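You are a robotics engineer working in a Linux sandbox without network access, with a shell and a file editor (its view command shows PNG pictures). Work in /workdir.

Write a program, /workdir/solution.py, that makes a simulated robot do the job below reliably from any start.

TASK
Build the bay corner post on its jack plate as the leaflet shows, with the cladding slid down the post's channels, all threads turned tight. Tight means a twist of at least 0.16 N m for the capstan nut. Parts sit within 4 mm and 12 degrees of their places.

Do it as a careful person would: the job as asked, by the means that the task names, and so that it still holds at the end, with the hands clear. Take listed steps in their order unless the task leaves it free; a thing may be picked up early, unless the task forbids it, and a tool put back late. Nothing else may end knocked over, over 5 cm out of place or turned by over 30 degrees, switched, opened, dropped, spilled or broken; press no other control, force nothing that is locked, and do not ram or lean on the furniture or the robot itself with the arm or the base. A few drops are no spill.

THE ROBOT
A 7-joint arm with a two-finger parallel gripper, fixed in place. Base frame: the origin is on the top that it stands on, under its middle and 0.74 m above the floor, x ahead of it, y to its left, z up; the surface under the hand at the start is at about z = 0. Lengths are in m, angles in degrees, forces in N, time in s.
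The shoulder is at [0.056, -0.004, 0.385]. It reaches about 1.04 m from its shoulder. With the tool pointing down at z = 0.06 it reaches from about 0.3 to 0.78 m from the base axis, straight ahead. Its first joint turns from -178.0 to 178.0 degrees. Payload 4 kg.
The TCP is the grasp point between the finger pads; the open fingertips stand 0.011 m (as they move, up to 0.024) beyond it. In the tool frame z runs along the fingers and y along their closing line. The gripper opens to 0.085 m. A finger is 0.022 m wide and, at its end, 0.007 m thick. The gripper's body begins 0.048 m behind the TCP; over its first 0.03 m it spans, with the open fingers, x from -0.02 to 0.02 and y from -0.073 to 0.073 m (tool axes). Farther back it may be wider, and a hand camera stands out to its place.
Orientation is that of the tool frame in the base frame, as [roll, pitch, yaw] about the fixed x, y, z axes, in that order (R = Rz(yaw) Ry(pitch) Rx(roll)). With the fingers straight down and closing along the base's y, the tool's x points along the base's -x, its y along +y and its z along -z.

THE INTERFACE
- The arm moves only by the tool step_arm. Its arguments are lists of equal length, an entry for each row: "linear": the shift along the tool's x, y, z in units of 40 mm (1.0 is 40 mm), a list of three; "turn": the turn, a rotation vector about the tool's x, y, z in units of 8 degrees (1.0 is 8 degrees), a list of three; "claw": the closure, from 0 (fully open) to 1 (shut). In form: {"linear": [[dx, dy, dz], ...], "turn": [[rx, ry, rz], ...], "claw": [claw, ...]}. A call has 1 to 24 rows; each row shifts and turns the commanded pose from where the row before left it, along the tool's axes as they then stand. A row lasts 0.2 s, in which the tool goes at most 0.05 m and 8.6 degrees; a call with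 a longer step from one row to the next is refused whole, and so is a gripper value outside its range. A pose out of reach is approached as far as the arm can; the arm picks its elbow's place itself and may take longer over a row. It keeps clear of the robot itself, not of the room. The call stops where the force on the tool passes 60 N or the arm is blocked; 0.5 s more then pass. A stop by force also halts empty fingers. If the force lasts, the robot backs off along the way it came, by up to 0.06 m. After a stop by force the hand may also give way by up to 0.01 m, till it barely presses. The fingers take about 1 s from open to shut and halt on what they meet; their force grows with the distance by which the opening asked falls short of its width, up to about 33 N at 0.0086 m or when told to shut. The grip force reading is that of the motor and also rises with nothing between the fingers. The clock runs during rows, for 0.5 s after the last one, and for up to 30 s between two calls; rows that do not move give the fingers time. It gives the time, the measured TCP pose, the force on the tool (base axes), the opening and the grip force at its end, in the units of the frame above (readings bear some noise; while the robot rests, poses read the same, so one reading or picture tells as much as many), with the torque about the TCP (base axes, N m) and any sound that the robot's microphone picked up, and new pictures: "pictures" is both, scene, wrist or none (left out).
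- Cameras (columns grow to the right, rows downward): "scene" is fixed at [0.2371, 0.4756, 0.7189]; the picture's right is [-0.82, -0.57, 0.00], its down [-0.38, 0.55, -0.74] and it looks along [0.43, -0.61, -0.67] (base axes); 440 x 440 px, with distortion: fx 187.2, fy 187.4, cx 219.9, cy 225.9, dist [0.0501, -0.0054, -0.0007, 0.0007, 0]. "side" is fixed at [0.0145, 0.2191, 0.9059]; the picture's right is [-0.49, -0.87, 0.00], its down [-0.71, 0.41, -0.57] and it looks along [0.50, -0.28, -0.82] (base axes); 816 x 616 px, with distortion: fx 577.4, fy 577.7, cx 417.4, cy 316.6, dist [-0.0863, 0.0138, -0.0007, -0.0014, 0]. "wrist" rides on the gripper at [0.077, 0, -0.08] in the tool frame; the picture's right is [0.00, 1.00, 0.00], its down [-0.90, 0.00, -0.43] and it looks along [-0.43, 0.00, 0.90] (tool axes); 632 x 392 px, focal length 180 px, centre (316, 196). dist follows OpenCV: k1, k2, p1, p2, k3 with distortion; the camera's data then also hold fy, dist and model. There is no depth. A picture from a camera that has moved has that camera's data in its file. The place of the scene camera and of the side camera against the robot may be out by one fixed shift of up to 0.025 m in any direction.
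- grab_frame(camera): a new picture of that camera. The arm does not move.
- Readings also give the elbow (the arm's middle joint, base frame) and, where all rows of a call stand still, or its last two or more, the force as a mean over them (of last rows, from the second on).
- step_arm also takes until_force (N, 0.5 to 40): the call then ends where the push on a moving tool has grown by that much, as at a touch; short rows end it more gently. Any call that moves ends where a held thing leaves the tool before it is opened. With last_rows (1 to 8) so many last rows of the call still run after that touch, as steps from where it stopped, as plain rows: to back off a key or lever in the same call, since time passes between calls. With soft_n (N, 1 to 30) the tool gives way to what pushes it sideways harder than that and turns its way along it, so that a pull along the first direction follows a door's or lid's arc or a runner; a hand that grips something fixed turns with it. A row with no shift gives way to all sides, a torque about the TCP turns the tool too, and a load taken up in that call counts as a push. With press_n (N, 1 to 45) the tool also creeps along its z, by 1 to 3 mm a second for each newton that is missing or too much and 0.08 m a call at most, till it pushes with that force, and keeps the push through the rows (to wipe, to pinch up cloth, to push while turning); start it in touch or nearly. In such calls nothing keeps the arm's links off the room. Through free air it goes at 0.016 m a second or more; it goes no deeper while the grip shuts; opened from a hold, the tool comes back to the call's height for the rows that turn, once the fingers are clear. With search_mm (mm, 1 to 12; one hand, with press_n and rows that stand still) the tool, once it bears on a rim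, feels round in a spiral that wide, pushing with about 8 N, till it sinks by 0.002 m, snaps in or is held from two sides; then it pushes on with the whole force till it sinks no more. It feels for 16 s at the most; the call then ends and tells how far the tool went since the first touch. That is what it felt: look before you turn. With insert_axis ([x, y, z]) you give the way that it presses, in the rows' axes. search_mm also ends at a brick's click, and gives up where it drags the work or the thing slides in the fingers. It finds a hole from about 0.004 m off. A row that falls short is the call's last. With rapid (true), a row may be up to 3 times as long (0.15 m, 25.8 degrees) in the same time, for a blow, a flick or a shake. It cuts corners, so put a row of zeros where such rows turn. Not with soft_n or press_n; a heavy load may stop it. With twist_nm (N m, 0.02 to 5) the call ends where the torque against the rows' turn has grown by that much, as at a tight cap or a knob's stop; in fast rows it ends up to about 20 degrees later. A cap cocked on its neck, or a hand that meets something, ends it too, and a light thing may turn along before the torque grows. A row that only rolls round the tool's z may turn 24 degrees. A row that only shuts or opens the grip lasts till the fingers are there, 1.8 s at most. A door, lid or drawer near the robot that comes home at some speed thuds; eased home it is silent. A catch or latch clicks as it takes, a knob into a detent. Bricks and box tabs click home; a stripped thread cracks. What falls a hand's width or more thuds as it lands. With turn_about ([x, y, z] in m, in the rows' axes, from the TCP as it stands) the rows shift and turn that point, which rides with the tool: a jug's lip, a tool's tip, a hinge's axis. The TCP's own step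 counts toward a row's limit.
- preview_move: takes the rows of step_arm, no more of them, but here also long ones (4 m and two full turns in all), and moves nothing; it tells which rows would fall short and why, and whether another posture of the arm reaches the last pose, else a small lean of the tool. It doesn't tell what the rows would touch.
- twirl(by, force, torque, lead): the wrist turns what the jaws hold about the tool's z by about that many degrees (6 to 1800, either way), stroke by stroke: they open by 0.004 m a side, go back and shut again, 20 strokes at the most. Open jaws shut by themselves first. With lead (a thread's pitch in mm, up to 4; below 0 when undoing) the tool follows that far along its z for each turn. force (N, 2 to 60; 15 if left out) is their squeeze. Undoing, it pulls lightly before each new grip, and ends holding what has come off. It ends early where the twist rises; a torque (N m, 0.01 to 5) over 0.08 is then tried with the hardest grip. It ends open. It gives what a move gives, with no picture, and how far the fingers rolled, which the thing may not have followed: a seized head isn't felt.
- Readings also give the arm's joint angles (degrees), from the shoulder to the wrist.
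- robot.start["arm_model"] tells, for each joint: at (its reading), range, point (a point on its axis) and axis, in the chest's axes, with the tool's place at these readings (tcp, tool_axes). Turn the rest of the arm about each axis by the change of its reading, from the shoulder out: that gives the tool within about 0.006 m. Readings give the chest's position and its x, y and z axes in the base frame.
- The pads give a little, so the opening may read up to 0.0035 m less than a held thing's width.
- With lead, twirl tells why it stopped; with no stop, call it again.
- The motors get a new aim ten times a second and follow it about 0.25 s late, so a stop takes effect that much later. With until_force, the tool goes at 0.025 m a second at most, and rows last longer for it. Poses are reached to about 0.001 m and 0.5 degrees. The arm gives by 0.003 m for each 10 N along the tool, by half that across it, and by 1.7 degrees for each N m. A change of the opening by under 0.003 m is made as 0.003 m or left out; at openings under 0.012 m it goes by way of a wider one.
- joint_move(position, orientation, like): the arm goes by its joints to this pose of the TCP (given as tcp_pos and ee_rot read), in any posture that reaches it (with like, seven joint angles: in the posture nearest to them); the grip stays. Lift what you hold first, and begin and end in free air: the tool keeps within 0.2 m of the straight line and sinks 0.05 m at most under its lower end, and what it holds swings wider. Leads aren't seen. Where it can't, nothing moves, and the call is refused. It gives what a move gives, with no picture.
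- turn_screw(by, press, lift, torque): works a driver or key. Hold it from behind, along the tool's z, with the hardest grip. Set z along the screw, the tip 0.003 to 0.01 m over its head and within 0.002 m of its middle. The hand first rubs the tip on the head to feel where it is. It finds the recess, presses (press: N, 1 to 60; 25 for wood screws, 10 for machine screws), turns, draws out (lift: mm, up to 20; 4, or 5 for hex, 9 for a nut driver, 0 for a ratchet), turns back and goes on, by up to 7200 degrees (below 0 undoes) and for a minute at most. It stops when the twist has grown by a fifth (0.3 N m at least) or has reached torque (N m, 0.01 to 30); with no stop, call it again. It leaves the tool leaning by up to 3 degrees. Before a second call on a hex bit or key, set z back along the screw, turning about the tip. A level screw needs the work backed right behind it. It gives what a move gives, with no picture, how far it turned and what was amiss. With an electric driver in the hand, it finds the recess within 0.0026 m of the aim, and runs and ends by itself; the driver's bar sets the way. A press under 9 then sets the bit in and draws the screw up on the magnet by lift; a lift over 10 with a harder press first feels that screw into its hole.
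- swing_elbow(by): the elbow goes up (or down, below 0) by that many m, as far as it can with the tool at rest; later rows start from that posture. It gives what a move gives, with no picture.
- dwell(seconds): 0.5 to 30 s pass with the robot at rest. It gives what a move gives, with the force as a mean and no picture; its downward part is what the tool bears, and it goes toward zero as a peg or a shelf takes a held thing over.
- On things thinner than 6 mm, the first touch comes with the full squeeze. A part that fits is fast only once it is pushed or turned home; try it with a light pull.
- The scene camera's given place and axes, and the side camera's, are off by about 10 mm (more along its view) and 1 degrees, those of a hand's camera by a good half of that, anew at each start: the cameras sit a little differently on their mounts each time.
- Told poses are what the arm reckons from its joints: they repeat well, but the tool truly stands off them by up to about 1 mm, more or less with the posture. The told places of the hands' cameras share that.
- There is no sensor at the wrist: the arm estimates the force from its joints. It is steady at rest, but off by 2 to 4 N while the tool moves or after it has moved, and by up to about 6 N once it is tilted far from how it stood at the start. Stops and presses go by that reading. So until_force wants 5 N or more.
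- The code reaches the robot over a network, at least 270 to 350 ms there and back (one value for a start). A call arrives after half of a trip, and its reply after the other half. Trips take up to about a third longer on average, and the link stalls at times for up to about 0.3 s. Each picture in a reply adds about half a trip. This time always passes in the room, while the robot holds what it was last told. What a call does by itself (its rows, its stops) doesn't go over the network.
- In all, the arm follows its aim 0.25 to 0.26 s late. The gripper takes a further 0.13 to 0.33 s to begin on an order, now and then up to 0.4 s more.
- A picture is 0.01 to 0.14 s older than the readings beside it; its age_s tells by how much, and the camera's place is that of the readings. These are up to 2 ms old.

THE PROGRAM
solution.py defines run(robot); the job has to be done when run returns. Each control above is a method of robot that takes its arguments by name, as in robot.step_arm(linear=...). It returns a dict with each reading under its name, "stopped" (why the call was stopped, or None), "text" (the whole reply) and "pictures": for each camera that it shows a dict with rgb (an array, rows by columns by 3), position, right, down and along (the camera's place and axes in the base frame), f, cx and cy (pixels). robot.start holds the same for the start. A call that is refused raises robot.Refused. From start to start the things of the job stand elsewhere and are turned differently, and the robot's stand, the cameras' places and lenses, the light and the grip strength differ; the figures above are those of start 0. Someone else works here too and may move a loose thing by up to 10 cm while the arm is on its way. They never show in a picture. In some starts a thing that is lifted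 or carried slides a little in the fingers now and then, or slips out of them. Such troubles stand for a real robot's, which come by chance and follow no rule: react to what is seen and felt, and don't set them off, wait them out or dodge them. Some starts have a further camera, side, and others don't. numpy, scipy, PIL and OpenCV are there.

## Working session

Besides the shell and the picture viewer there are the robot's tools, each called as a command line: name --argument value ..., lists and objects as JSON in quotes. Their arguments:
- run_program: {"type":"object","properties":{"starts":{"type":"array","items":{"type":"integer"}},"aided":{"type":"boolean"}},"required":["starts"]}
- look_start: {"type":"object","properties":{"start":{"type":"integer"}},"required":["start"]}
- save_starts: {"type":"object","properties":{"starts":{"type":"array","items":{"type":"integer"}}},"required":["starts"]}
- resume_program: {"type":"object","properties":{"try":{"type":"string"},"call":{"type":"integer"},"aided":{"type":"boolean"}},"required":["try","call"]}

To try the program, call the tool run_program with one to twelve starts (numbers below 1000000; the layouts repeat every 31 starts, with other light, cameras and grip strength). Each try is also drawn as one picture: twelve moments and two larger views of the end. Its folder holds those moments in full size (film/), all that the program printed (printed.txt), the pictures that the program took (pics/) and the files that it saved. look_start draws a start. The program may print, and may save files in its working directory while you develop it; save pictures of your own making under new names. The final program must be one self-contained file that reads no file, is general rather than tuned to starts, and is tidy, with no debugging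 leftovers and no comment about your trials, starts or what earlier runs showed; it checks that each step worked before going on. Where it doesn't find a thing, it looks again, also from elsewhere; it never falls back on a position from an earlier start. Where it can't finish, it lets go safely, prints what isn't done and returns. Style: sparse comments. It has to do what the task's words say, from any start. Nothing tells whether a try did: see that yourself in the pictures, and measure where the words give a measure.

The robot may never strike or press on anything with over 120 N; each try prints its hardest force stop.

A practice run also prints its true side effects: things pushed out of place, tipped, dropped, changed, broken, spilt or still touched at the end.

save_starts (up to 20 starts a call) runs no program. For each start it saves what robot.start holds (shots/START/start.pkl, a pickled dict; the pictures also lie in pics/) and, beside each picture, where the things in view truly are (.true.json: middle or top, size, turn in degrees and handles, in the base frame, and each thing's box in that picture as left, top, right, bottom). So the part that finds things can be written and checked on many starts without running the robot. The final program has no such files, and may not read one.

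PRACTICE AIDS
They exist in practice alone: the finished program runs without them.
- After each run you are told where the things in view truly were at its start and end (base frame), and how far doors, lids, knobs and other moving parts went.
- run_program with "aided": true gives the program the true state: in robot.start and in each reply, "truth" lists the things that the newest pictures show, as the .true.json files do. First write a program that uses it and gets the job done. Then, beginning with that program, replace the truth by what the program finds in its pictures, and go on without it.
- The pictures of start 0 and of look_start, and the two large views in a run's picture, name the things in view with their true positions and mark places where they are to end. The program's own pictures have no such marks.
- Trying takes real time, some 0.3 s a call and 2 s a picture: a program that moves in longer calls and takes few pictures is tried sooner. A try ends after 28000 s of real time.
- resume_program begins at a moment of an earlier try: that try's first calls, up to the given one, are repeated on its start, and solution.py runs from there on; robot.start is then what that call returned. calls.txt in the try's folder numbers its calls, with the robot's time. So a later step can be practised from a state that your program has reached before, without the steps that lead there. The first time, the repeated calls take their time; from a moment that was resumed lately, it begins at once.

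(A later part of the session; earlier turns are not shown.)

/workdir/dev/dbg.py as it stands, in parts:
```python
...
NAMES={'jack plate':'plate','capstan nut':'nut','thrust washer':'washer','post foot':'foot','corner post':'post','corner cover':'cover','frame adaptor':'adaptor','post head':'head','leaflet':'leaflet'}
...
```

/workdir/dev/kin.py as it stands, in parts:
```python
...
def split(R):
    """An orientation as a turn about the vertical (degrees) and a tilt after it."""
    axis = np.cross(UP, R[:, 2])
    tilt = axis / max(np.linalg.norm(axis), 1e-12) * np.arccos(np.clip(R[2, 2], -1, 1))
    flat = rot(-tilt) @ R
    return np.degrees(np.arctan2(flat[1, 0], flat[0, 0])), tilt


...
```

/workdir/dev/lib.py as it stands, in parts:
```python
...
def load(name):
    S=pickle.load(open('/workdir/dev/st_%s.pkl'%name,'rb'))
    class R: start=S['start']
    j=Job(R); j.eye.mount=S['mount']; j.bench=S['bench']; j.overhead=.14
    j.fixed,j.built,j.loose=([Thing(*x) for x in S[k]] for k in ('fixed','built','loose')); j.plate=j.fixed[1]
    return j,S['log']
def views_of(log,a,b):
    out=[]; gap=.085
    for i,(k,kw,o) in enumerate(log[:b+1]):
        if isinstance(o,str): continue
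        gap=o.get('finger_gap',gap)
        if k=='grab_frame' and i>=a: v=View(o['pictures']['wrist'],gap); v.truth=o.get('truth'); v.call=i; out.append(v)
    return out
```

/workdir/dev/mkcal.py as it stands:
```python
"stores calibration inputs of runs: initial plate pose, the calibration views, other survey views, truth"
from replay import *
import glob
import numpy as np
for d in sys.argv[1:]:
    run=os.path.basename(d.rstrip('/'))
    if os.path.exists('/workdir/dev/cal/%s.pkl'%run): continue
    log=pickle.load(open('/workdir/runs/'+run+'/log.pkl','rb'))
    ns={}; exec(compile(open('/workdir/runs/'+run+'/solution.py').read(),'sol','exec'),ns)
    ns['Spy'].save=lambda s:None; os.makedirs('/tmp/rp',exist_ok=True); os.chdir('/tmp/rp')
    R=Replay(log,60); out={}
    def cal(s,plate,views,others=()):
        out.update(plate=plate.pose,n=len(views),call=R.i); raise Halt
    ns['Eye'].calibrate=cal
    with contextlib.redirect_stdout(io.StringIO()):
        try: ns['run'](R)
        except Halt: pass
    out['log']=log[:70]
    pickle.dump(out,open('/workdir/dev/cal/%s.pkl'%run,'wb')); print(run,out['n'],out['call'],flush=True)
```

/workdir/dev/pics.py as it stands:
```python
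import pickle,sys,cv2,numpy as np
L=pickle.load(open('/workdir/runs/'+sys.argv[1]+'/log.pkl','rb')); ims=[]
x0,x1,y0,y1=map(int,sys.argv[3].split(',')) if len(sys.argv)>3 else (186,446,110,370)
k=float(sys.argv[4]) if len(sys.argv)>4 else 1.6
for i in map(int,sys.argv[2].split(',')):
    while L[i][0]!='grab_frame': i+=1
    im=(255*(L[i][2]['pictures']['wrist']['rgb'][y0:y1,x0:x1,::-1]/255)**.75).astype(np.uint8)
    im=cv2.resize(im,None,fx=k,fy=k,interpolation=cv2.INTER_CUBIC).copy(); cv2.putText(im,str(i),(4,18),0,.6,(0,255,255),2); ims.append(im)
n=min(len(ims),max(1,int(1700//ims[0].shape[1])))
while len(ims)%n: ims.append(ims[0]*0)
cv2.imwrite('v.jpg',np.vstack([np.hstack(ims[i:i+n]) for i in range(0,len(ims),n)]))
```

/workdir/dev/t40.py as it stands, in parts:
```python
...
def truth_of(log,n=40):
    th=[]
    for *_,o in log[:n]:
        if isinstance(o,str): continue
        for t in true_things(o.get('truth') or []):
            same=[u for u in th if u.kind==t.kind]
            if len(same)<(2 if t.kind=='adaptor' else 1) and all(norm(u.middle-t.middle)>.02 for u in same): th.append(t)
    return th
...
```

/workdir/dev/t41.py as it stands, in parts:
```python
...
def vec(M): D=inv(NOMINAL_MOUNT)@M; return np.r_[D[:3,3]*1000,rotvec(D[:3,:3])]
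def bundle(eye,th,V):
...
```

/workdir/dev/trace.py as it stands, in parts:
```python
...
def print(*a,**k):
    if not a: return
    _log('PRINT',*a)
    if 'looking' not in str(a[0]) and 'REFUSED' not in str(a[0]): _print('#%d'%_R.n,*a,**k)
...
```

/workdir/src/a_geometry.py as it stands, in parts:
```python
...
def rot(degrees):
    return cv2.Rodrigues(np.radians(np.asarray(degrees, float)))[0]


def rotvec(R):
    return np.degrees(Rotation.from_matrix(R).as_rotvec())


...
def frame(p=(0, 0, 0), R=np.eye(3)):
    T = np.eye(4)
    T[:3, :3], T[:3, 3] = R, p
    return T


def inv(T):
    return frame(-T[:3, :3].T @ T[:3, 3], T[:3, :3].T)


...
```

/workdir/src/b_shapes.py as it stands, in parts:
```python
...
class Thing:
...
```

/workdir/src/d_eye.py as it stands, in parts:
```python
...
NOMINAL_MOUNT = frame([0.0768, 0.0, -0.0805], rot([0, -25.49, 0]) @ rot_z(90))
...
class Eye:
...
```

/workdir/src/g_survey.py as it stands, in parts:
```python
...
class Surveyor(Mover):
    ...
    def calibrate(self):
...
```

```bash
cd /workdir; cat > dev/tries.py <<'EOF'
import glob,re,sys,collections
import numpy as np
C=collections.defaultdict(collections.Counter); E=collections.defaultdict(list)
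for pat in sys.argv[1:]:
  for f in sorted(glob.glob('/workdir/runs/%s_*/dbg.txt'%pat)):
    n=0; ad=0; est=None
    for l in open(f):
        w=l.split()
        if len(w)<3: continue
        if w[1]=='pick': n=0
        if w[1]=='lower' and w[2]=='8': n+=1
        if w[1]=='insert' and w[2]!='RAISED':
            k=w[2]+(str(ad+1) if w[2]=='adaptor' else '')
            C[k][n if w[3]=='True' else 'X']+=1
            if n>1: E[k].append(f.split('/')[-2][:3]+'/'+f.split('start')[-1].split('/')[0]+':'+(str(n) if w[3]=='True' else 'X'))
            if w[2]=='adaptor' and w[3]=='True': ad=min(ad+1,1)
for k in C: print(k,dict(C[k]),' '.join(E[k]))
EOF
python3 dev/tries.py 015 016 017 023 024 025 026
```

```text
nut {1: 53, 2: 1} 016/0:2
washer {1: 52, 3: 2, 2: 2} 015/1:3 015/2:2 015/4:2 015/5:3
foot {1: 54, 2: 1} 017/22:2
post {1: 53} 
cover {1: 46, 2: 4, 5: 1} 015/1:2 015/9:2 023/9:5 026/218:2 026/222:2
adaptor1 {1: 49, 3: 2, 2: 1} 015/1:3 023/9:3 026/225:2
adaptor2 {'X': 3, 1: 48, 2: 1, 6: 1} 015/0:X 025/201:2 026/225:X 026/225:X 026/225:6
head {1: 47, 2: 1, 6: 1} 017/21:2 026/225:6
```

```bash
cd /workdir/dev; sed -i 's/def cal(s,plate,views,others=())/def cal(s,plate,views,*a)/' mkcal.py; python3 mkcal.py ../runs/026_start225 ../runs/026_start218 ../runs/026_start222 >/dev/null; cat > t48.py <<'EOF'
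from t41 import *
for r in sys.argv[1:]:
    f='cal/%s.pkl'%r
    D=pickle.load(open(f,'rb')); th=truth_of(D['log']); c=D['call']
    V=views_of(D['log'],0,c)[-5:]; W=V+views_of(D['log'],c+1,c+11)
    eye=Eye(); plate=Thing('plate',D['plate']); eye.calibrate(plate,V,.06); eye.calibrate(plate,V,.006); m0=vec(eye.mount)
    for _ in range(2): eye.mount,n,med,sd=bundle(eye,th,W)
    D['ref']=eye.mount; D['th']=[(t.kind,t.pose) for t in th]; pickle.dump(D,open(f,'wb'))
    print(f[4:-4].ljust(13),'ref',vec(eye.mount)[:3].round(1),'err',(m0-vec(eye.mount)).round(2),n,'%.2f'%med,'sdz %.1f'%sd[2],flush=True)
EOF
python3 t48.py 026_start225 026_start218 026_start222; awk '{n=substr($1,2)+0} n>=561' ../runs/026_start225/dbg.txt | grep -vE "fit|lower   12" | cut -c1-150; python3 pics.py 026_start225 238,248,274,283 196,436,0,392 2 2>&1 | tail -3
```

```text
026_start225  ref [ -3.    0.2 -16.8] err [-0.12  0.52 -0.02  0.12  0.02 -0.  ] 33 0.05 sdz 0.3
026_start218  ref [ 0.6 -0.4  0.8] err [ 0.03 -0.56 -0.34 -0.12 -0.04 -0.07] 46 0.08 sdz 0.2
026_start222  ref [-4.2 -1.7  8.6] err [-0.04  0.97 -0.45  0.26  0.02 -0.03] 43 0.09 sdz 0.2
#561 candidates head (0, 0.008) [0.73 0.43 0.31 0.3 ] [476.64  41.49  -0.09] tilt [-0.01  0.02] yaw -172.19
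#561 inspect head 0.73 [476.64  41.49  -0.09] tilt [-0.01  0.02] yaw -172.19 ERR [ 0.1 -0.4 -0.2] tilt 0/0
#561 refind head [476.64  41.49  -0.09] tilt [-0.01  0.02] yaw -172.19
#561 plan_seating head lean 10 w 33 play 16 goal 270
#575 pick head t 1288 z 49.9 F [-0.3, -2.5, 0.0] gap 34.8 stop 
#579    grip head [0.51 0.73 0.73 0.73 0.73] d [ 2.88 -0.12 -0.18] [ 0.38 -0.04  0.74] ERR [-0.7 -0.6 -0.7] tilt 0/0
#581    grip head [0.71 0.71 0.71 0.71 0.7 ] d [ 0.24 -0.04 -0.24] [ 0.04  0.18 -0.06] ERR [-0.5 -0.6  0. ] tilt 0/0
#583 lower   8 t 1303 z 192.3 F [0.5, -3.2, -2.3] gap 34.0 stop stopped in row 6: the force on part z 141.5
#585 lower   16 t 1306 z 192.1 F [-1.7, -3.9, 11.6] gap 34.0 stop  part z 141.3
#586 lower   20 t 1307 z 192.0 F [-2.9, -4.1, 23.6] gap 34.0 stop  part z 141.2
#588    grip head [0.74 0.74 0.74 0.74 0.74] d [ 0.08 -0.02 -0.23] [-0.16  0.04  0.15] ERR [-0.3 -0.7  0.1] tilt 0/0
#590    grip head [0.72 0.72 0.72 0.72 0.72] d [-0.19  0.05  0.37] [ 0.17 -0.11  0.  ] ERR [-1.2 -0.7  0.1] tilt 0/0
#593 lower   8 t 1316 z 192.1 F [-1.2, -1.9, -0.7] gap 34.0 stop stopped in row 6: the force on part z 141.2
#595 lower   16 t 1319 z 192.1 F [-3.3, -3.1, 10.6] gap 34.0 stop  part z 141.2
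#596 lower   20 t 1320 z 192.1 F [-4.8, -3.4, 21.8] gap 34.0 stop  part z 141.2
#598    grip head [0.76 0.76 0.76 0.76 0.76] d [ 0.03 -0.07 -0.15] [ 0.05 -0.41 -0.06] ERR [-1.  -0.2  0.1] tilt 0/0
#600    grip head [0.72 0.72 0.71 0.72 0.71] d [ 0.08  0.03 -0.25] [0.06 0.13 0.14] ERR [-0.9 -0.6  0.1] tilt 0/0
#603 lower   8 t 1330 z 192.0 F [2.2, -3.6, -3.1] gap 34.0 stop stopped in row 6: the force on part z 141.5
#605 lower   16 t 1333 z 192.1 F [0.5, -4.9, 11.4] gap 34.0 stop  part z 141.6
#606 lower   20 t 1334 z 192.0 F [-2.0, -5.6, 25.3] gap 34.0 stop  part z 141.5
#608    grip head [0.72 0.72 0.72 0.72 0.72] d [ 0.32 -0.01 -0.32] [-0.22  1.05  0.13] ERR [-0.3  0.2 -0.1] tilt 1/1
#610    grip head [0.71 0.71 0.72 0.71 0.72] d [-0.32  0.03  0.61] [ 0.06 -0.27 -0.13] ERR [-0.6 -0.5  0.3] tilt 0/0
#612 lower   8 t 1342 z 192.2 F [0.7, -1.6, 0.9] gap 34.0 stop stopped in row 6: the force on part z 141.3
#614 lower   16 t 1345 z 192.1 F [-1.1, -2.5, 13.8] gap 34.0 stop  part z 141.2
#615 lower   20 t 1346 z 192.1 F [-2.7, -3.4, 25.6] gap 34.0 stop  part z 141.3
#617    grip head [0.73 0.73 0.73 0.73 0.73] d [ 0.07 -0.06 -0.39] [-0.05 -0.27  0.14] ERR [-0.5 -0.4 -0.2] tilt 0/0
#619    grip head [0.76 0.76 0.75 0.76 0.75] d [-0.13  0.03  0.32] [ 0.18 -0.16 -0.04] ERR [-0.4  0.   0.4] tilt 1/1
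#624 lower   8 t 1358 z 192.0 F [2.0, -2.6, -2.2] gap 34.0 stop stopped in row 6: the force on part z 141.2
#626 lower   16 t 1361 z 191.8 F [0.8, -2.8, 10.0] gap 34.0 stop  part z 141.0
#627 lower   20 t 1362 z 192.1 F [-2.1, -3.6, 24.0] gap 34.0 stop  part z 141.4
#629    grip head [0.71 0.71 0.72 0.71 0.72] d [ 0.43  0.01 -0.23] [0.1  1.39 0.06] ERR [-1.   0.2  0.3] tilt 1/1
#631    grip head [0.71 0.71 0.71 0.71 0.7 ] d [-0.32  0.07  0.37] [-0.04 -0.12  0.11] ERR [-0.6 -0.3 -0.5] tilt 0/0
#633 lower   8 t 1370 z 191.9 F [0.0, -1.4, -2.4] gap 34.0 stop stopped in row 6: the force on part z 140.9
#633 insert head True [ -0.41   1.25 140.91] tilt [-0.07  0.1 ] yaw -89.65
#636 look_back head [  2.1   -0.43 137.  ] tilt [-0.36  0.35] yaw -90.07 ERR [-1.8 -0.1 -1.2] tilt 1/0
```

```bash
cd /workdir/dev; cat > t49.py <<'EOF'
from lib import *
log=pickle.load(open('../runs/%s/log.pkl'%sys.argv[1],'rb'))
for i in eval(sys.argv[2]):
    k,kw,o=log[i]
    if isinstance(o,str) or k=='grab_frame': continue
    print(i,k[:4],np.array(o['tcp_pos'])*1000,o['wrist_force'],[(NAMES[t['name']][:3],*(np.array(t['centre'])*1000).round().astype(int).tolist(),t['yaw'],t.get('tilt')) for t in o['truth'] if NAMES.get(t['name']) in sys.argv[3].split(',')])
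EOF
python3 t49.py 026_start225 '[580,582,583,584,585,586,587,633,634,635]' head,post;  python3 t49.py 026_start225 '[213,214,215,240,241,242,250,251,252,497,498,499]' adaptor,post
```

```text
580 step [536.  168.2 217.8] [1.7, -2.4, -2.2] [('pos', 538, 169, 101, -44.0, 0), ('hea', 537, 169, 184, -134.0, 0)]
582 step [535.8 168.2 209.4] [1.5, -2.1, -2.1] [('pos', 538, 169, 101, -44.0, 0), ('hea', 537, 169, 175, -134.0, 0)]
583 step [536.1 168.5 192.3] [0.5, -3.2, -2.3] [('pos', 538, 169, 101, -44.0, 0), ('hea', 537, 169, 158, -134.0, 0)]
584 step [536.7 168.3 192.2] [0.4, -3.2, -0.9] [('pos', 538, 169, 101, -44.0, 0), ('hea', 538, 169, 158, -134.0, 0)]
585 step [536.8 168.4 192.1] [-1.7, -3.9, 11.6] [('pos', 538, 169, 101, -44.0, 0), ('hea', 538, 169, 158, -135.0, 0)]
586 step [538.3 168.6 192. ] [-2.9, -4.1, 23.6] [('pos', 539, 169, 101, -44.0, 1), ('hea', 539, 169, 158, -135.0, 1)]
587 step [536.1 168.3 215.8] [-0.5, -1.4, -2.2] [('pos', 538, 169, 101, -45.0, 0), ('hea', 537, 169, 182, -135.0, 0)]
633 step [537.2 169.  191.9] [0.0, -1.4, -2.4] [('pos', 538, 169, 101, -44.0, 0), ('hea', 538, 169, 158, -135.0, 0)]
634 step [537.3 169.  191.8] [0.3, -1.2, -2.4] [('pos', 538, 169, 101, -44.0, 0), ('hea', 538, 169, 158, -135.0, 0)]
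635 step [536.9 169.3 232.3] [0.8, -3.2, -1.9] [('pos', 538, 169, 101, -44.0, 0), ('hea', 538, 169, 158, -135.0, 0)]
213 step [506.5 139.6 259.1] [0.7, -3.7, -1.0] [('pos', 536, 170, 101, -44.0, 0), ('ada', 569, -58, 55, -101.0, 0), ('ada', 512, 145, 211, -135.0, 0)]
214 step [507.8 139.8 149. ] [-2.1, -1.9, 2.1] [('pos', 536, 169, 101, -45.0, 1), ('ada', 569, -58, 55, -101.0, 0), ('ada', 514, 146, 101, -135.0, 1)]
215 step [507.6 139.5 148.7] [-2.2, -2.5, 1.2] [('pos', 537, 170, 101, -45.0, 0), ('ada', 569, -58, 55, -101.0, 0), ('ada', 515, 147, 101, -135.0, 0)]
240 step [567.6 140.4 260.2] [-1.5, -2.7, 0.9] [('pos', 537, 170, 101, -45.0, 0), ('ada', 561, 146, 211, -44.0, 0), ('ada', 515, 147, 101, -135.0, 0)]
241 step [568.5 140.2 259.7] [-0.6, -2.8, 1.6] [('pos', 537, 170, 101, -45.0, 0), ('ada', 562, 146, 211, -44.0, 0), ('ada', 515, 147, 101, -135.0, 0)]
242 step [569.1 140.2 259.8] [-2.1, -3.4, 0.7] [('pos', 537, 170, 101, -44.0, 0), ('ada', 563, 146, 211, -44.0, 0), ('ada', 515, 147, 101, -135.0, 0)]
250 step [567.5 140.3 259.4] [-3.0, -2.8, 0.1] [('pos', 537, 170, 101, -44.0, 0), ('ada', 561, 146, 210, -44.0, 0), ('ada', 515, 147, 101, -135.0, 0)]
251 step [567.8 140.2 259.4] [-3.4, -3.6, 0.2] [('pos', 537, 170, 101, -44.0, 0), ('ada', 562, 146, 210, -44.0, 0), ('ada', 515, 147, 101, -134.0, 0)]
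252 step [567.8 140.2 259.5] [-2.8, -3.9, -0.3] [('pos', 537, 170, 101, -44.0, 0), ('ada', 562, 146, 210, -44.0, 0), ('ada', 515, 147, 101, -134.0, 0)]
497 step [567.5 139.5 258.9] [-0.3, -2.2, -0.6] [('pos', 538, 169, 101, -44.0, 0), ('ada', 561, 145, 210, -44.0, 0), ('ada', 516, 147, 101, -134.0, 0)]
498 step [567.7 139.6 149.1] [-2.1, 0.5, -0.3] [('pos', 538, 169, 101, -44.0, 1), ('ada', 561, 146, 101, -44.0, 1), ('ada', 516, 147, 101, -134.0, 1)]
499 step [568.1 138.6 148.9] [-0.4, -2.2, -0.5] [('pos', 538, 169, 101, -44.0, 0), ('ada', 560, 146, 101, -44.0, 0), ('ada', 515, 147, 101, -134.0, 0)]
```

```bash
cd /workdir/dev; cat > t50.py <<'EOF'
from t41 import *
for f in sorted(glob.glob('cal/02[56]*.pkl'))+sorted(glob.glob('cal/023*.pkl')):
    D=pickle.load(open(f,'rb')); log=D['log']; o=log[0][2]; p=o['pictures']['wrist']
    def cam(p): return frame(p['position'],rot(rotvec(np.array([p[k] for k in ("right","down","along")]).T)))
    def tool(o): return frame(o["tcp_pos"], Rotation.from_euler("xyz", o["ee_rot"], degrees=True).as_matrix())
    L=[vec(inv(tool(a[2]))@cam(b[2]['pictures']['wrist'])) for a,b in zip(log,log[1:]) if b[0]=='grab_frame' and 'tcp_pos' in a[2]]
    print(f[4:-4].ljust(13),vec(inv(tool(o))@cam(p)),'later',np.mean(L,0),'f',p['f'])
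print([k for k in log[c][2]] if (c:=D['call']) else 0, np.array(p['position']).tolist(), np.array(p['along']).tolist())
EOF
python3 t50.py
```

```text
025_start200  [ 0.3   0.22 -0.   -0.07 -0.05  0.11] later [-0.07 -0.31 -0.5   0.02 -0.05  0.09] f 180.4
025_start201  [ 0.51  0.09 -0.55  0.12 -0.05  0.13] later [ 0.01 -0.3  -0.26 -0.01 -0.06  0.12] f 180.4
025_start202  [-0.07 -0.   -0.22 -0.01  0.07 -0.1 ] later [-0.15 -0.24 -0.29 -0.02  0.04 -0.11] f 180.4
025_start203  [-0.07 -0.13 -0.32  0.08 -0.1  -0.08] later [ 0.04 -0.19 -0.15 -0.04  0.05 -0.04] f 180.4
025_start204  [ 0.4   0.22 -0.23  0.02  0.06  0.01] later [-0.13 -0.24 -0.37  0.01 -0.01 -0.02] f 180.4
025_start205  [ 0.6  -0.18 -0.09  0.05  0.02 -0.08] later [-0.23 -0.18 -0.15 -0.   -0.   -0.09] f 180.4
025_start206  [-0.27 -0.14 -0.4   0.02  0.   -0.  ] later [ 0.04 -0.14 -0.05  0.03  0.   -0.02] f 180.4
025_start207  [-0.17 -0.19 -0.16 -0.06  0.09 -0.03] later [ 0.16 -0.25 -0.06  0.01 -0.   -0.09] f 180.4
025_start208  [-0.1   0.04 -0.46  0.01  0.02 -0.04] later [ 0.13 -0.   -0.32  0.01  0.01 -0.03] f 180.4
025_start209  [-0.04 -0.72 -0.12 -0.06 -0.11 -0.04] later [-0.12 -0.46 -0.13  0.04  0.03  0.05] f 180.4
025_start210  [-0.33  0.27 -0.09 -0.    0.06 -0.04] later [ 0.08 -0.28 -0.23  0.01  0.   -0.06] f 180.4
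025_start211  [ 0.2  -0.05 -0.13  0.06  0.06  0.02] later [-0.01 -0.38 -0.23 -0.04 -0.05 -0.02] f 180.4
026_start217  [-0.3  -0.14 -0.4   0.04 -0.02  0.03] later [ 0.02 -0.28 -0.19 -0.01  0.01  0.05] f 180.4
026_start218  [ 0.3  -0.06 -0.58 -0.    0.09  0.04] later [-0.17  0.09 -0.25  0.02 -0.07  0.01] f 180.4
026_start222  [-0.1  -0.18  0.14 -0.04 -0.08  0.04] later [ 0.01 -0.29 -0.26  0.02  0.01  0.05] f 180.4
026_start225  [ 0.1  -0.2   3.75 -0.07  0.03 -0.04] later [-0.01 -0.32  3.61  0.01  0.03 -0.04] f 180.4
023_start14   [-0.1  -0.23 -0.22  0.03  0.06 -0.12] later [-0.15 -0.05 -0.23 -0.    0.06 -0.16] f 180.4
023_start19   [ 0.2   0.4  -0.37 -0.09 -0.02  0.03] later [ 0.06 -0.29 -0.4   0.06  0.    0.01] f 180.4
023_start23   [ 0.1  -0.09 -0.04 -0.05 -0.08 -0.06] later [-0.09 -0.21 -0.11 -0.01  0.05  0.03] f 180.4
023_start26   [-0.46 -0.23 -0.22  0.05  0.01  0.01] later [ 0.11  0.12 -0.13 -0.01 -0.05  0.  ] f 180.4
023_start27   [-0.07 -0.14 -0.18  0.09 -0.12  0.02] later [-0.13 -0.14 -0.09 -0.03  0.01  0.05] f 180.4
023_start3    [ 0.1   0.22 -0.    0.14  0.    0.04] later [ 0.04 -0.07 -0.08 -0.02  0.01  0.01] f 180.4
023_start30   [ 0.03  0.08 -0.63  0.05  0.04  0.04] later [-0.05 -0.01 -0.23 -0.01 -0.01 -0.01] f 180.4
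023_start9    [ 0.4  -0.71 -0.27 -0.06  0.01 -0.06] later [-0.11 -0.86 -0.08  0.04  0.02 -0.06] f 180.4
['stopped', 'text', 'taken', 'truth', 'pictures'] [0.3817, -0.1862, 0.4222] [0.4329, 0.0002, -0.9015]
```

```bash
cd /workdir/dev; cat > t51.py <<'EOF'
from t41 import *
def cam(p): return frame(p['position'],rot(rotvec(np.array([p[k] for k in ("right","down","along")]).T)))
def tool(o): return frame(o["tcp_pos"], Rotation.from_euler("xyz", o["ee_rot"], degrees=True).as_matrix())
for r in sys.argv[1:]:
    log=pickle.load(open('../runs/%s/log.pkl'%r,'rb')); G={}
    for a,b in zip(log,log[1:]):
        if b[0]=='grab_frame' and 'tcp_pos' in a[2]:
            T=tool(a[2]); D=inv(T)@cam(b[2]['pictures']['wrist'])@inv(NOMINAL_MOUNT)
            k=a[0][:4]+(' down' if a[0]=='step_arm' and np.sum(a[1]['linear'],0)[2]>.3 else '')
            G.setdefault(k,[]).append(np.r_[D[:3,3]*1000,rotvec(D[:3,:3])])
    for k in sorted(G): print(r,k.ljust(10),len(G[k]),np.mean(G[k],0),np.std(G[k],0))
    del log
EOF
python3 t51.py 023_start9 026_start225 026_start211 025_start209
```

```text
023_start9 join       53 [ 0.89 -0.07  0.34 -0.    0.05 -0.07] [0.23 0.29 0.26 0.07 0.06 0.05]
023_start9 step       22 [ 0.78 -0.    0.3   0.01  0.06 -0.07] [0.25 0.26 0.35 0.07 0.06 0.03]
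023_start9 step down  47 [ 0.7  -0.08  0.19 -0.    0.06 -0.05] [0.38 0.23 0.29 0.07 0.07 0.03]
026_start225 join       61 [-1.36  0.02  3.42 -0.    0.   -0.04] [0.29 0.29 0.2  0.04 0.04 0.06]
026_start225 step       53 [-1.56  0.16  3.44 -0.01 -0.02 -0.05] [0.3  0.24 0.28 0.04 0.04 0.03]
026_start225 step down  48 [-1.46  0.04  3.34 -0.02  0.02 -0.04] [0.3  0.2  0.29 0.05 0.06 0.03]
026_start211 join       89 [ 0.35 -0.02 -0.11  0.07  0.    0.01] [0.23 0.27 0.24 0.07 0.11 0.04]
026_start211 step       12 [ 0.29  0.02 -0.09  0.06 -0.03  0.  ] [0.24 0.26 0.32 0.07 0.09 0.03]
026_start211 step down  53 [ 0.18 -0.11 -0.24  0.07 -0.02 -0.  ] [0.3  0.26 0.41 0.08 0.09 0.05]
025_start209 join       32 [ 0.58 -0.04  0.23 -0.04  0.02  0.04] [0.27 0.18 0.26 0.06 0.09 0.05]
025_start209 step       11 [ 0.68 -0.05  0.26 -0.02 -0.01  0.02] [0.2  0.15 0.29 0.08 0.07 0.04]
025_start209 step down  34 [ 0.53 -0.11  0.09 -0.04  0.02  0.03] [0.27 0.19 0.36 0.07 0.07 0.03]
```

```bash
cd /workdir; wc -l src/*; cat dev/build.sh; cat src/a_geometry.py src/b_shapes.py src/c_arm.py
```

```text
  140 src/a_geometry.py
  249 src/b_shapes.py
   97 src/c_arm.py
  205 src/d_eye.py
  143 src/e_finder.py
  143 src/f_mover.py
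  170 src/g_survey.py
  197 src/h_planner.py
  260 src/i_job.py
 1604 total
#!/bin/bash
# usage: build.sh extra files...
cd /workdir; cat src/[a-z]_*.py > solution.py; for f in "$@"; do cat dev/$f >> solution.py; done; python3 -c "import ast;ast.parse(open('/workdir/solution.py').read())"
"""Builds the bay corner post on its jack plate: nut, washer, foot, post, cover, adaptors, head.

Everything is located with the wrist camera, by fitting edge models of the parts to its pictures.
Poses are 4x4 matrices in metres; angles are in degrees.
"""
import itertools
from collections import namedtuple
from functools import lru_cache

import cv2
import numpy as np
from scipy.spatial import ConvexHull
from scipy.spatial.transform import Rotation

MM = 0.001
UP = np.array([0.0, 0.0, 1.0])
FLIP = np.diag([1.0, -1.0, -1.0])
MAST = np.array([-0.06, 0.16])


class Trouble(Exception):
    pass


class Lost(Trouble):
    """A part is not where it was thought to be."""

    def __init__(self, part, why):
        super().__init__(f"the {part.kind} {why}")
        self.part = part


# ---------------------------------------------------------------- geometry

def rot(degrees):
    return cv2.Rodrigues(np.radians(np.asarray(degrees, float)))[0]


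def rotvec(R):
    return np.degrees(Rotation.from_matrix(R).as_rotvec())


def rot_z(degrees):
    return rot([0, 0, degrees])


def frame(p=(0, 0, 0), R=np.eye(3)):
    T = np.eye(4)
    T[:3, :3], T[:3, 3] = R, p
    return T


def inv(T):
    return frame(-T[:3, :3].T @ T[:3, 3], T[:3, :3].T)


def apply(T, points):
    return np.asarray(points) @ T[:3, :3].T + T[:3, 3]


def shifted(T, by):
    return frame(by) @ T


def raised(T, by):
    return shifted(T, UP * by)


def backed(T, by):
    return T @ frame([0, 0, -by])


def spun(T, degrees):
    return T @ frame(R=rot_z(degrees))


def swung(T, point, degrees):
    """T turned about a point by a rotation vector."""
    return frame(point, rot(degrees)) @ frame(-np.asarray(point)) @ T


def nudge(x):
    """A small motion from three shifts in mm and three turns in degrees."""
    return frame(np.asarray(x[:3]) * MM, rot(x[3:6]))


def norm(v):
    return np.linalg.norm(v, axis=-1)


def wrap(degrees, period=360.0):
    return (degrees + period / 2) % period - period / 2


def polar(r, degrees, z=0.0):
    return np.array([r * np.cos(np.radians(degrees)), r * np.sin(np.radians(degrees)), z])


def bearing(v):
    return np.degrees(np.arctan2(v[1], v[0]))


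def tilt(T):
    return np.degrees(np.arccos(np.clip(T[2, 2], -1, 1)))


def apart(A, B):
    return norm(A[:3, 3] - B[:3, 3]), norm(rotvec(A[:3, :3].T @ B[:3, :3]))


def between(A, B, step, turn=8.0):
    """Poses on the straight way from A to B, without A."""
    shift, spin = B[:3, 3] - A[:3, 3], rotvec(A[:3, :3].T @ B[:3, :3])
    n = int(max(1, np.ceil(norm(shift) / step), np.ceil(norm(spin) / turn)))
    return [frame(A[:3, 3] + s * shift, A[:3, :3] @ rot(s * spin)) for s in np.arange(1, n + 1) / n]


def hand_pose(p, heading, lean=0.0):
    """Fingers down, the camera's side towards heading, the fingers leaning that way."""
    return frame(p, rot_z(heading) @ rot([0, -lean, 0]) @ FLIP)


def rect(x0, x1, y0, y1):
    return np.array([[x0, y0], [x1, y0], [x1, y1], [x0, y1]], float)


def square(half):
    return rect(-half, half, -half, half)


def disc(r, n=16):
    return np.array([polar(r, a)[:2] for a in np.arange(n) * 360 / n])


def at_z(poly, z):
    return np.c_[poly, np.full(len(poly), float(z))]


def turned(poly, degrees):
    return np.asarray(poly, float) @ rot_z(degrees)[:2, :2].T


# ---------------------------------------------------------------- shapes

class Shape:
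    """Edges to look for, and convex solids that hide and block. Built in mm, kept in m."""

    def __init__(self, spacing=1.5):
        self.spacing = spacing
        self.points, self.tangents = np.zeros((0, 3)), np.zeros((0, 3))
        self.solids, self.corners, self.skin, self.core = [], np.zeros((0, 3)), np.zeros((0, 3)), np.zeros((0, 3))

    def add(self, points, tangents):
        self.points = np.r_[self.points, points * MM]
        self.tangents = np.r_[self.tangents, np.broadcast_to(tangents, points.shape)]

    def line(self, a, b, sparse=1.0):
        a, b = np.array(a, float), np.array(b, float)
        length = norm(b - a) - 1.6
        if length > 0:
            n = max(1, round(length / self.spacing / sparse))
            way = (b - a) / norm(b - a)
            self.add(a + np.outer(0.8 + (np.arange(n) + 0.5) / n * length, way), way)

    def path(self, poly, z):
        corners = at_z(poly, z)
        for a, b in zip(corners, corners[1:]):
            self.line(a, b)

    def loop(self, poly, z):
        self.path(np.r_[poly, poly[:1]], z)

    def circle(self, r, z, centre=(0, 0)):
        rim = disc(1, max(12, int(2 * np.pi * r / self.spacing)))
        self.add(at_z(rim * r + centre, z), at_z(turned(rim, 90), 0))

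    def uprights(self, poly, z0, z1):
        for x, y in poly:
            self.line([x, y, z0], [x, y, z1], sparse=2.5)

    def solid(self, poly, z0, z1, top=None):
        self.hull(np.r_[at_z(poly, z0), at_z(poly if top is None else top, z1)])

    def hull(self, corners):
        corners = np.asarray(corners) * MM
        hull = ConvexHull(corners)
        self.solids.append(np.unique(hull.equations.round(7), axis=0))
        self.corners = np.r_[self.corners, corners]
        self.core = np.r_[self.core, 0.7 * corners + 0.3 * corners.mean(0)]
        self.middle = (self.corners.min(0) + self.corners.max(0)) / 2
        self.radius = norm(self.corners - self.middle).max()
        sides = {tuple(sorted(pair)) for face in hull.simplices for pair in itertools.combinations(face, 2)}
        skin = np.concatenate([np.linspace(corners[i], corners[j], 2 + int(norm(corners[i] - corners[j]) / 0.012))
                               for i, j in sides])
        self.skin = np.r_[self.skin, skin[np.unique(np.round(skin / 0.004), axis=0, return_index=True)[1]]]

    def distance(self, points):
        """A lower bound of each point's distance from the solids; negative inside."""
        return np.min([(points @ s[:, :3].T + s[:, 3]).max(1) for s in self.solids], axis=0)

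    def hides(self, points, eye, grow=-0.0001):
        hidden = np.zeros(len(points), bool)
        for s in self.solids:
            a = points @ s[:, :3].T + s[:, 3] - grow
            b = s[:, :3] @ eye + s[:, 3] - grow
            t = a / np.where(np.abs(a - b) < 1e-12, 1e-12, a - b)
            enter = np.where(a > 0, np.where(b > 0, 2, t), 0).max(1)
            leave = np.where((a <= 0) & (b > 0), t, 1).min(1)
            hidden |= enter < leave
        return hidden


def plate_shape():
    s = Shape(2.0)
    s.loop(square(49.8), 7.7)
    s.solid(square(50), 0, 7.7)
    for side in range(0, 360, 90):
        s.circle(4, 8, turned([39, 39], side))
        s.path(turned([[52, -35.5], [67.5, -35.5], [67.5, 35.5], [52, 35.5]], side), 7)
        s.solid(turned(rect(50.5, 67.5, -35.5, 35.5), side), 0, 7)
    s.solid(disc(7, 8), 8, 59)
    return s


def nut_shape():
    s = Shape()
    for r, z in ((22, 16.2), (22, 1.5), (9.7, 18), (7.8, 16.2)):
        s.circle(r, z)
    s.solid(disc(22, 24), 1.5, 16.2)
    return s


def washer_shape():
    s = Shape()
    for r, z in ((18, 7.3), (18, 0.7), (8.5, 7.7)):
        s.circle(r, z)
    s.solid(disc(18, 24), 0.7, 7.3)
    return s


def foot_shape():
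    s = Shape()
    for half, z in ((40, 0), (40, 5), (16.5, 25), (13.5, 30)):
        s.loop(square(half), z)
    s.solid(square(40), 0, 5)
    s.solid(square(16.5), 5, 25)
    s.solid(square(16.5), 25, 30, square(13.5))
    return s


def head_shape():
    s = Shape()
    s.loop(square(40), 18)
    s.loop(square(40), 23)
    s.circle(16.8, 39.7)
    s.solid(square(16.5), 0, 18)
    s.solid(square(40), 18, 23)
    s.solid(disc(16.8), 23, 39.7)
    return s


def post_shape():
    s = Shape()
    half = [[20, 9], [24.5, 9], [24.5, 5], [27, 5], [27, 12], [20, 12], [20, 20]]
    face = np.r_[np.multiply(half[::-1], [1, -1]), half]
    s.loop(square(17), 110)
    s.solid(square(20), 0, 110)
    for side in range(0, 360, 90):
        s.path(turned(face, side), 110)
        s.path(turned(face, side), 0)
        s.uprights(turned([[27, 12], [27, -12], [27, 5], [27, -5], [20, 20]], side), 0, 110)
        for sign in (1, -1):
            s.solid(turned(rect(20, 27, 9 * sign, 12 * sign), side), 0, 110)
            s.solid(turned(rect(24.5, 27, 5 * sign, 9 * sign), side), 0, 110)
    return s


def add_rib(s, side):
    """The T-rib of a cladding part, tapered at both ends; the frame is the post's."""
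    tip = turned([[27.5, 2], [23, 2], [23, 5], [21.5, 5], [21.5, -5], [23, -5], [23, -2], [27.5, -2]], side)
    s.path(tip, 110)
    s.path(tip, 0)
    s.uprights(turned([[20.6, 8.4], [20.6, -8.4]], side), 6, 104)
    end, full = turned(rect(21.5, 23, -5, 5), side), turned(rect(20.6, 23.9, -8.4, 8.4), side)
    s.hull(np.r_[at_z(end, 0), at_z(full, 6), at_z(full, 104), at_z(end, 110)])
    s.solid(turned(rect(23, 27.5, -2, 2), side), 0, 110)


def adaptor_shape():
    s = Shape()
    half = [[27.5, 2], [27.5, 27], [43, 27], [43, 23.5], [37.5, 23.5]]
    for z in (0, 110):
        s.path(np.r_[half, np.multiply(half[::-1], [1, -1])], z)
        for y0, y1 in ((-23.3, -9.7), (-6.9, 6.9), (9.7, 23.3)):
            s.loop(rect(30.2, 34.8, y0, y1), z)
    s.uprights(rect(27.5, 43, -27, 27), 0, 110)
    s.solid(rect(27.5, 37.5, -27, 27), 0, 110)
    s.solid(rect(37.5, 43, 23.5, 27), 0, 110)
    s.solid(rect(37.5, 43, -27, -23.5), 0, 110)
    add_rib(s, 0)
    return s


def cover_shape():
    s = Shape()
    for side, mirror in ((0, np.eye(2)), (90, np.eye(2)[::-1])):
        for z in (0, 110):
            s.path([[27.5, 27.5], [27.5, 2]] @ mirror, z)
            s.path([[27.5, -2], [27.5, -27], [37.5, -27], [37.5, 27.5]] @ mirror, z)
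            s.loop(rect(30, 35, -24.2, 0) @ mirror, z)
            s.loop(rect(30, 35, 2.5, 26.5) @ mirror, z)
        s.uprights([[27.5, -27], [37.5, -27]] @ mirror, 0, 110)
        s.solid(rect(27.5, 37.5, -27, 27.5) @ mirror, 0, 110)
        add_rib(s, side)
    s.solid(np.r_[[[0, 0]], disc(10)[:5]] + 27.5, 0, 110)
    return s


def leaflet_shape():
    s = Shape(6.0)
    face = [[-210, 0, 4], [210, 0, 4], [210, 150, 264], [-210, 150, 264]]
    for a, b in zip(face, face[1:] + face[:1]):
        s.line(a, b)
    s.hull(face + [[x, y, 0] for x in (-210, 210) for y in (0, 193)])
    return s


def finger_reach(gap):
    """How far the fingertips stand beyond the TCP at this opening."""
    return 0.011 + np.sqrt(0.0571**2 - (gap / 2 - 0.005) ** 2) - np.sqrt(0.0571**2 - 0.0375**2)


@lru_cache(None)
def hand_shape(gap_mm, with_camera=True):
    s = Shape()
    y, tip = gap_mm / 2, finger_reach(gap_mm * MM) / MM
    for sign in (1, -1):
        s.solid(rect(-11, 11, sign * y, sign * (y + 9)), tip - 38, tip, rect(-11, 11, sign * y, sign * (y + 7)))
        s.solid(rect(-20, 20, sign * 5, sign * max(y + 33, 62)), -100, tip - 36,
                rect(-20, 20, sign * (y + 1), sign * (y + 33)))
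    s.solid(rect(-20, 20, -45, 45), -90, -48)
    s.solid(disc(44, 10), -200, -82)
    s.solid(rect(-60, -35, -20, 20), -132, -82)
    if with_camera:
        s.solid(rect(40, 102, -18, 18), -128, -80)
        s.solid(rect(30, 80, -48, 48), -185, -132)
    return s


def stand_shape():
    s = Shape()
    s.solid(rect(-100, 123, -131, 218), 0, 105)
    s.solid(disc(85, 12) + [56, -4], 105, 470)
    s.solid(disc(58, 12) + MAST / MM, 105, 130)
    s.solid(disc(44, 12) + MAST / MM, 130, 900)
    return s


SHAPES = {"stand": stand_shape(), "leaflet": leaflet_shape(), "plate": plate_shape(), "nut": nut_shape(),
          "washer": washer_shape(), "foot": foot_shape(), "post": post_shape(), "cover": cover_shape(),
          "adaptor": adaptor_shape(), "head": head_shape()}
PERIOD = {"plate": 90, "nut": 0, "washer": 0, "foot": 90, "post": 90, "cover": 360, "adaptor": 360, "head": 90,
          "leaflet": 360}


class Thing:
    def __init__(self, kind, pose=None):
        self.kind, self.pose = kind, pose
        self.shape = SHAPES[kind]
        self.dimmest_lying = -np.inf

    @property
    def middle(self):
        return apply(self.pose, self.shape.middle)

    @property
    def corners(self):
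        return apply(self.pose, self.shape.corners)

    def distance(self, shape, pose):
        T = inv(self.pose) @ pose
        rough = norm(apply(T, shape.middle) - self.shape.middle) - shape.radius - self.shape.radius
        if rough > 0.05:
            return rough
        return min(self.shape.distance(apply(T, shape.skin)).min(),
                   shape.distance(apply(inv(T), self.shape.skin)).min())

    def hides(self, points, eye):
        return self.shape.hides(apply(inv(self.pose), points), apply(inv(self.pose), eye))


# ---------------------------------------------------------------- arm

class Kinematics:
    UPPER, FORE, HAND = 0.4208, 0.3143, 0.3095

    def __init__(self, start):
        model = start["arm_model"]
        chest = frame(start["chest position"], np.array(start["chest axes"]).T)
        self.at, self.range = np.array(model["at"], float), np.array(model["range"], float)
        self.points = apply(chest, model["point"])
        self.axes = np.array(model["axis"]) @ chest[:3, :3].T
        self.axes /= norm(self.axes)[:, None]
        self.tool = chest @ frame(model["tcp"], rot(rotvec(np.array(model["tool_axes"]).T)))
        self.shoulder = np.r_[self.points[0, :2], self.points[1, 2]]

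    def forward(self, q):
        """The tool's pose, and a point on each joint's axis."""
        T, points = np.eye(4), []
        for p, axis, turn in zip(self.points, self.axes, q - self.at):
            points.append(apply(T, p))
            R = rot(axis * turn)
            T = T @ frame(p - R @ p, R)
        return T @ self.tool, np.array(points)

    def solve(self, T, spare=5.0):
        """Joint angles for a tool pose, with the elbow as high as the joints' ranges allow; or None."""
        d = T[:3, 3] - self.HAND * T[:3, 2] - self.shoulder
        a, b, c = self.UPPER, self.FORE, norm(d)
        if not 0.2 < c < a + b - 0.008:
            return None
        lift = np.degrees(np.arccos(d[2] / c) - np.arccos((a * a + c * c - b * b) / (2 * a * c)))
        bend = 180 - np.degrees(np.arccos((a * a + b * b - c * c) / (2 * a * b)))
        for swivel in (0, 8, -8, 16, -16, 24, -24):
            upper = rot(d / c * swivel) @ rot_z(bearing(d)) @ rot([0, lift, 0])
            wrist = (upper @ rot([0, bend, 0])).T @ T[:3, :3] @ rot_z(180)
            q = np.r_[self.angles(upper, bearing(d)), bend, self.angles(wrist, 0)] * [1, 1, -1, 1, -1, 1, -1]
            limb = np.linspace(upper[:, 2] * a, d, 8) + self.shoulder
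            if (np.all((q > self.range[:, 0] + spare) & (q < self.range[:, 1] - spare))
                    and norm(limb[:, :2] - MAST).min() > 0.135):
                return q
        return None

    @staticmethod
    def angles(R, near):
        """R as turns about z, y and z, the first within a quarter turn of near."""
        first = near + (wrap(bearing(R[:, 2]) - near, 180) if norm(R[:2, 2]) > 0.02 else 0)
        rest = rot_z(-first) @ R
        return first, np.degrees(np.arctan2(rest[0, 2], rest[2, 2])), np.degrees(np.arctan2(rest[1, 0], rest[1, 1]))


class Arm:
    def __init__(self, robot):
        self.robot, self.kin = robot, Kinematics(robot.start)
        self.claw = 0.0
        self.read(robot.start)

    def read(self, reply, aim=None):
        self.reply, self.stopped = reply, reply["stopped"]
        self.pose = frame(reply["tcp_pos"], Rotation.from_euler("xyz", reply["ee_rot"], degrees=True).as_matrix())
        self.joints, self.gap = np.array(reply["joint angles"], float), reply["finger_gap"]
        self.force = np.array(reply["wrist_force"])
        on_aim = aim is not None and not self.stopped and np.all(np.less(apart(aim, self.pose), (0.003, 1.5)))
        self.aim = aim if on_aim else self.pose

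    def follow(self, poses, **options):
        """Runs through the poses; False if the arm was stopped."""
        for i in range(0, len(poses), 24):
            chain = [self.aim] + poses[i:i + 24]
            steps = [inv(a) @ b for a, b in zip(chain, chain[1:])]
            self.read(self.robot.step_arm(linear=[(s[:3, 3] / 0.04).tolist() for s in steps],
                                          turn=[(rotvec(s[:3, :3]) / 8).tolist() for s in steps],
                                          claw=[self.claw] * len(steps), **options), chain[-1])
            if self.stopped:
                return False
        return True

    def line(self, T, step=0.03, **options):
        return self.follow(between(self.aim, T, step), **options)

    def settle(self, T, point=(0, 0, 0)):
        """Trims the aim until this point of the tool truly stands where T puts it."""
        for _ in range(5):
            miss, spin = apply(T, point) - apply(self.pose, point), rotvec(T[:3, :3] @ self.pose[:3, :3].T)
            if norm(miss[:2]) < 0.0005 and norm(spin) < 0.6:
                return
            self.line(shifted(swung(self.aim, apply(self.aim, point), spin * (norm(spin) > 0.4)), miss * [0.7, 0.7, 0]))

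    def swing(self, T, q):
        angles = Rotation.from_matrix(T[:3, :3]).as_euler("xyz", degrees=True)
        self.read(self.robot.joint_move(position=T[:3, 3].tolist(), orientation=angles.tolist(), like=q.tolist()), T)
        return not self.stopped

    def open_to(self, gap):
        self.claw = float(np.clip(1 - gap / 0.085, 0, 1))
        self.follow([self.aim])
```

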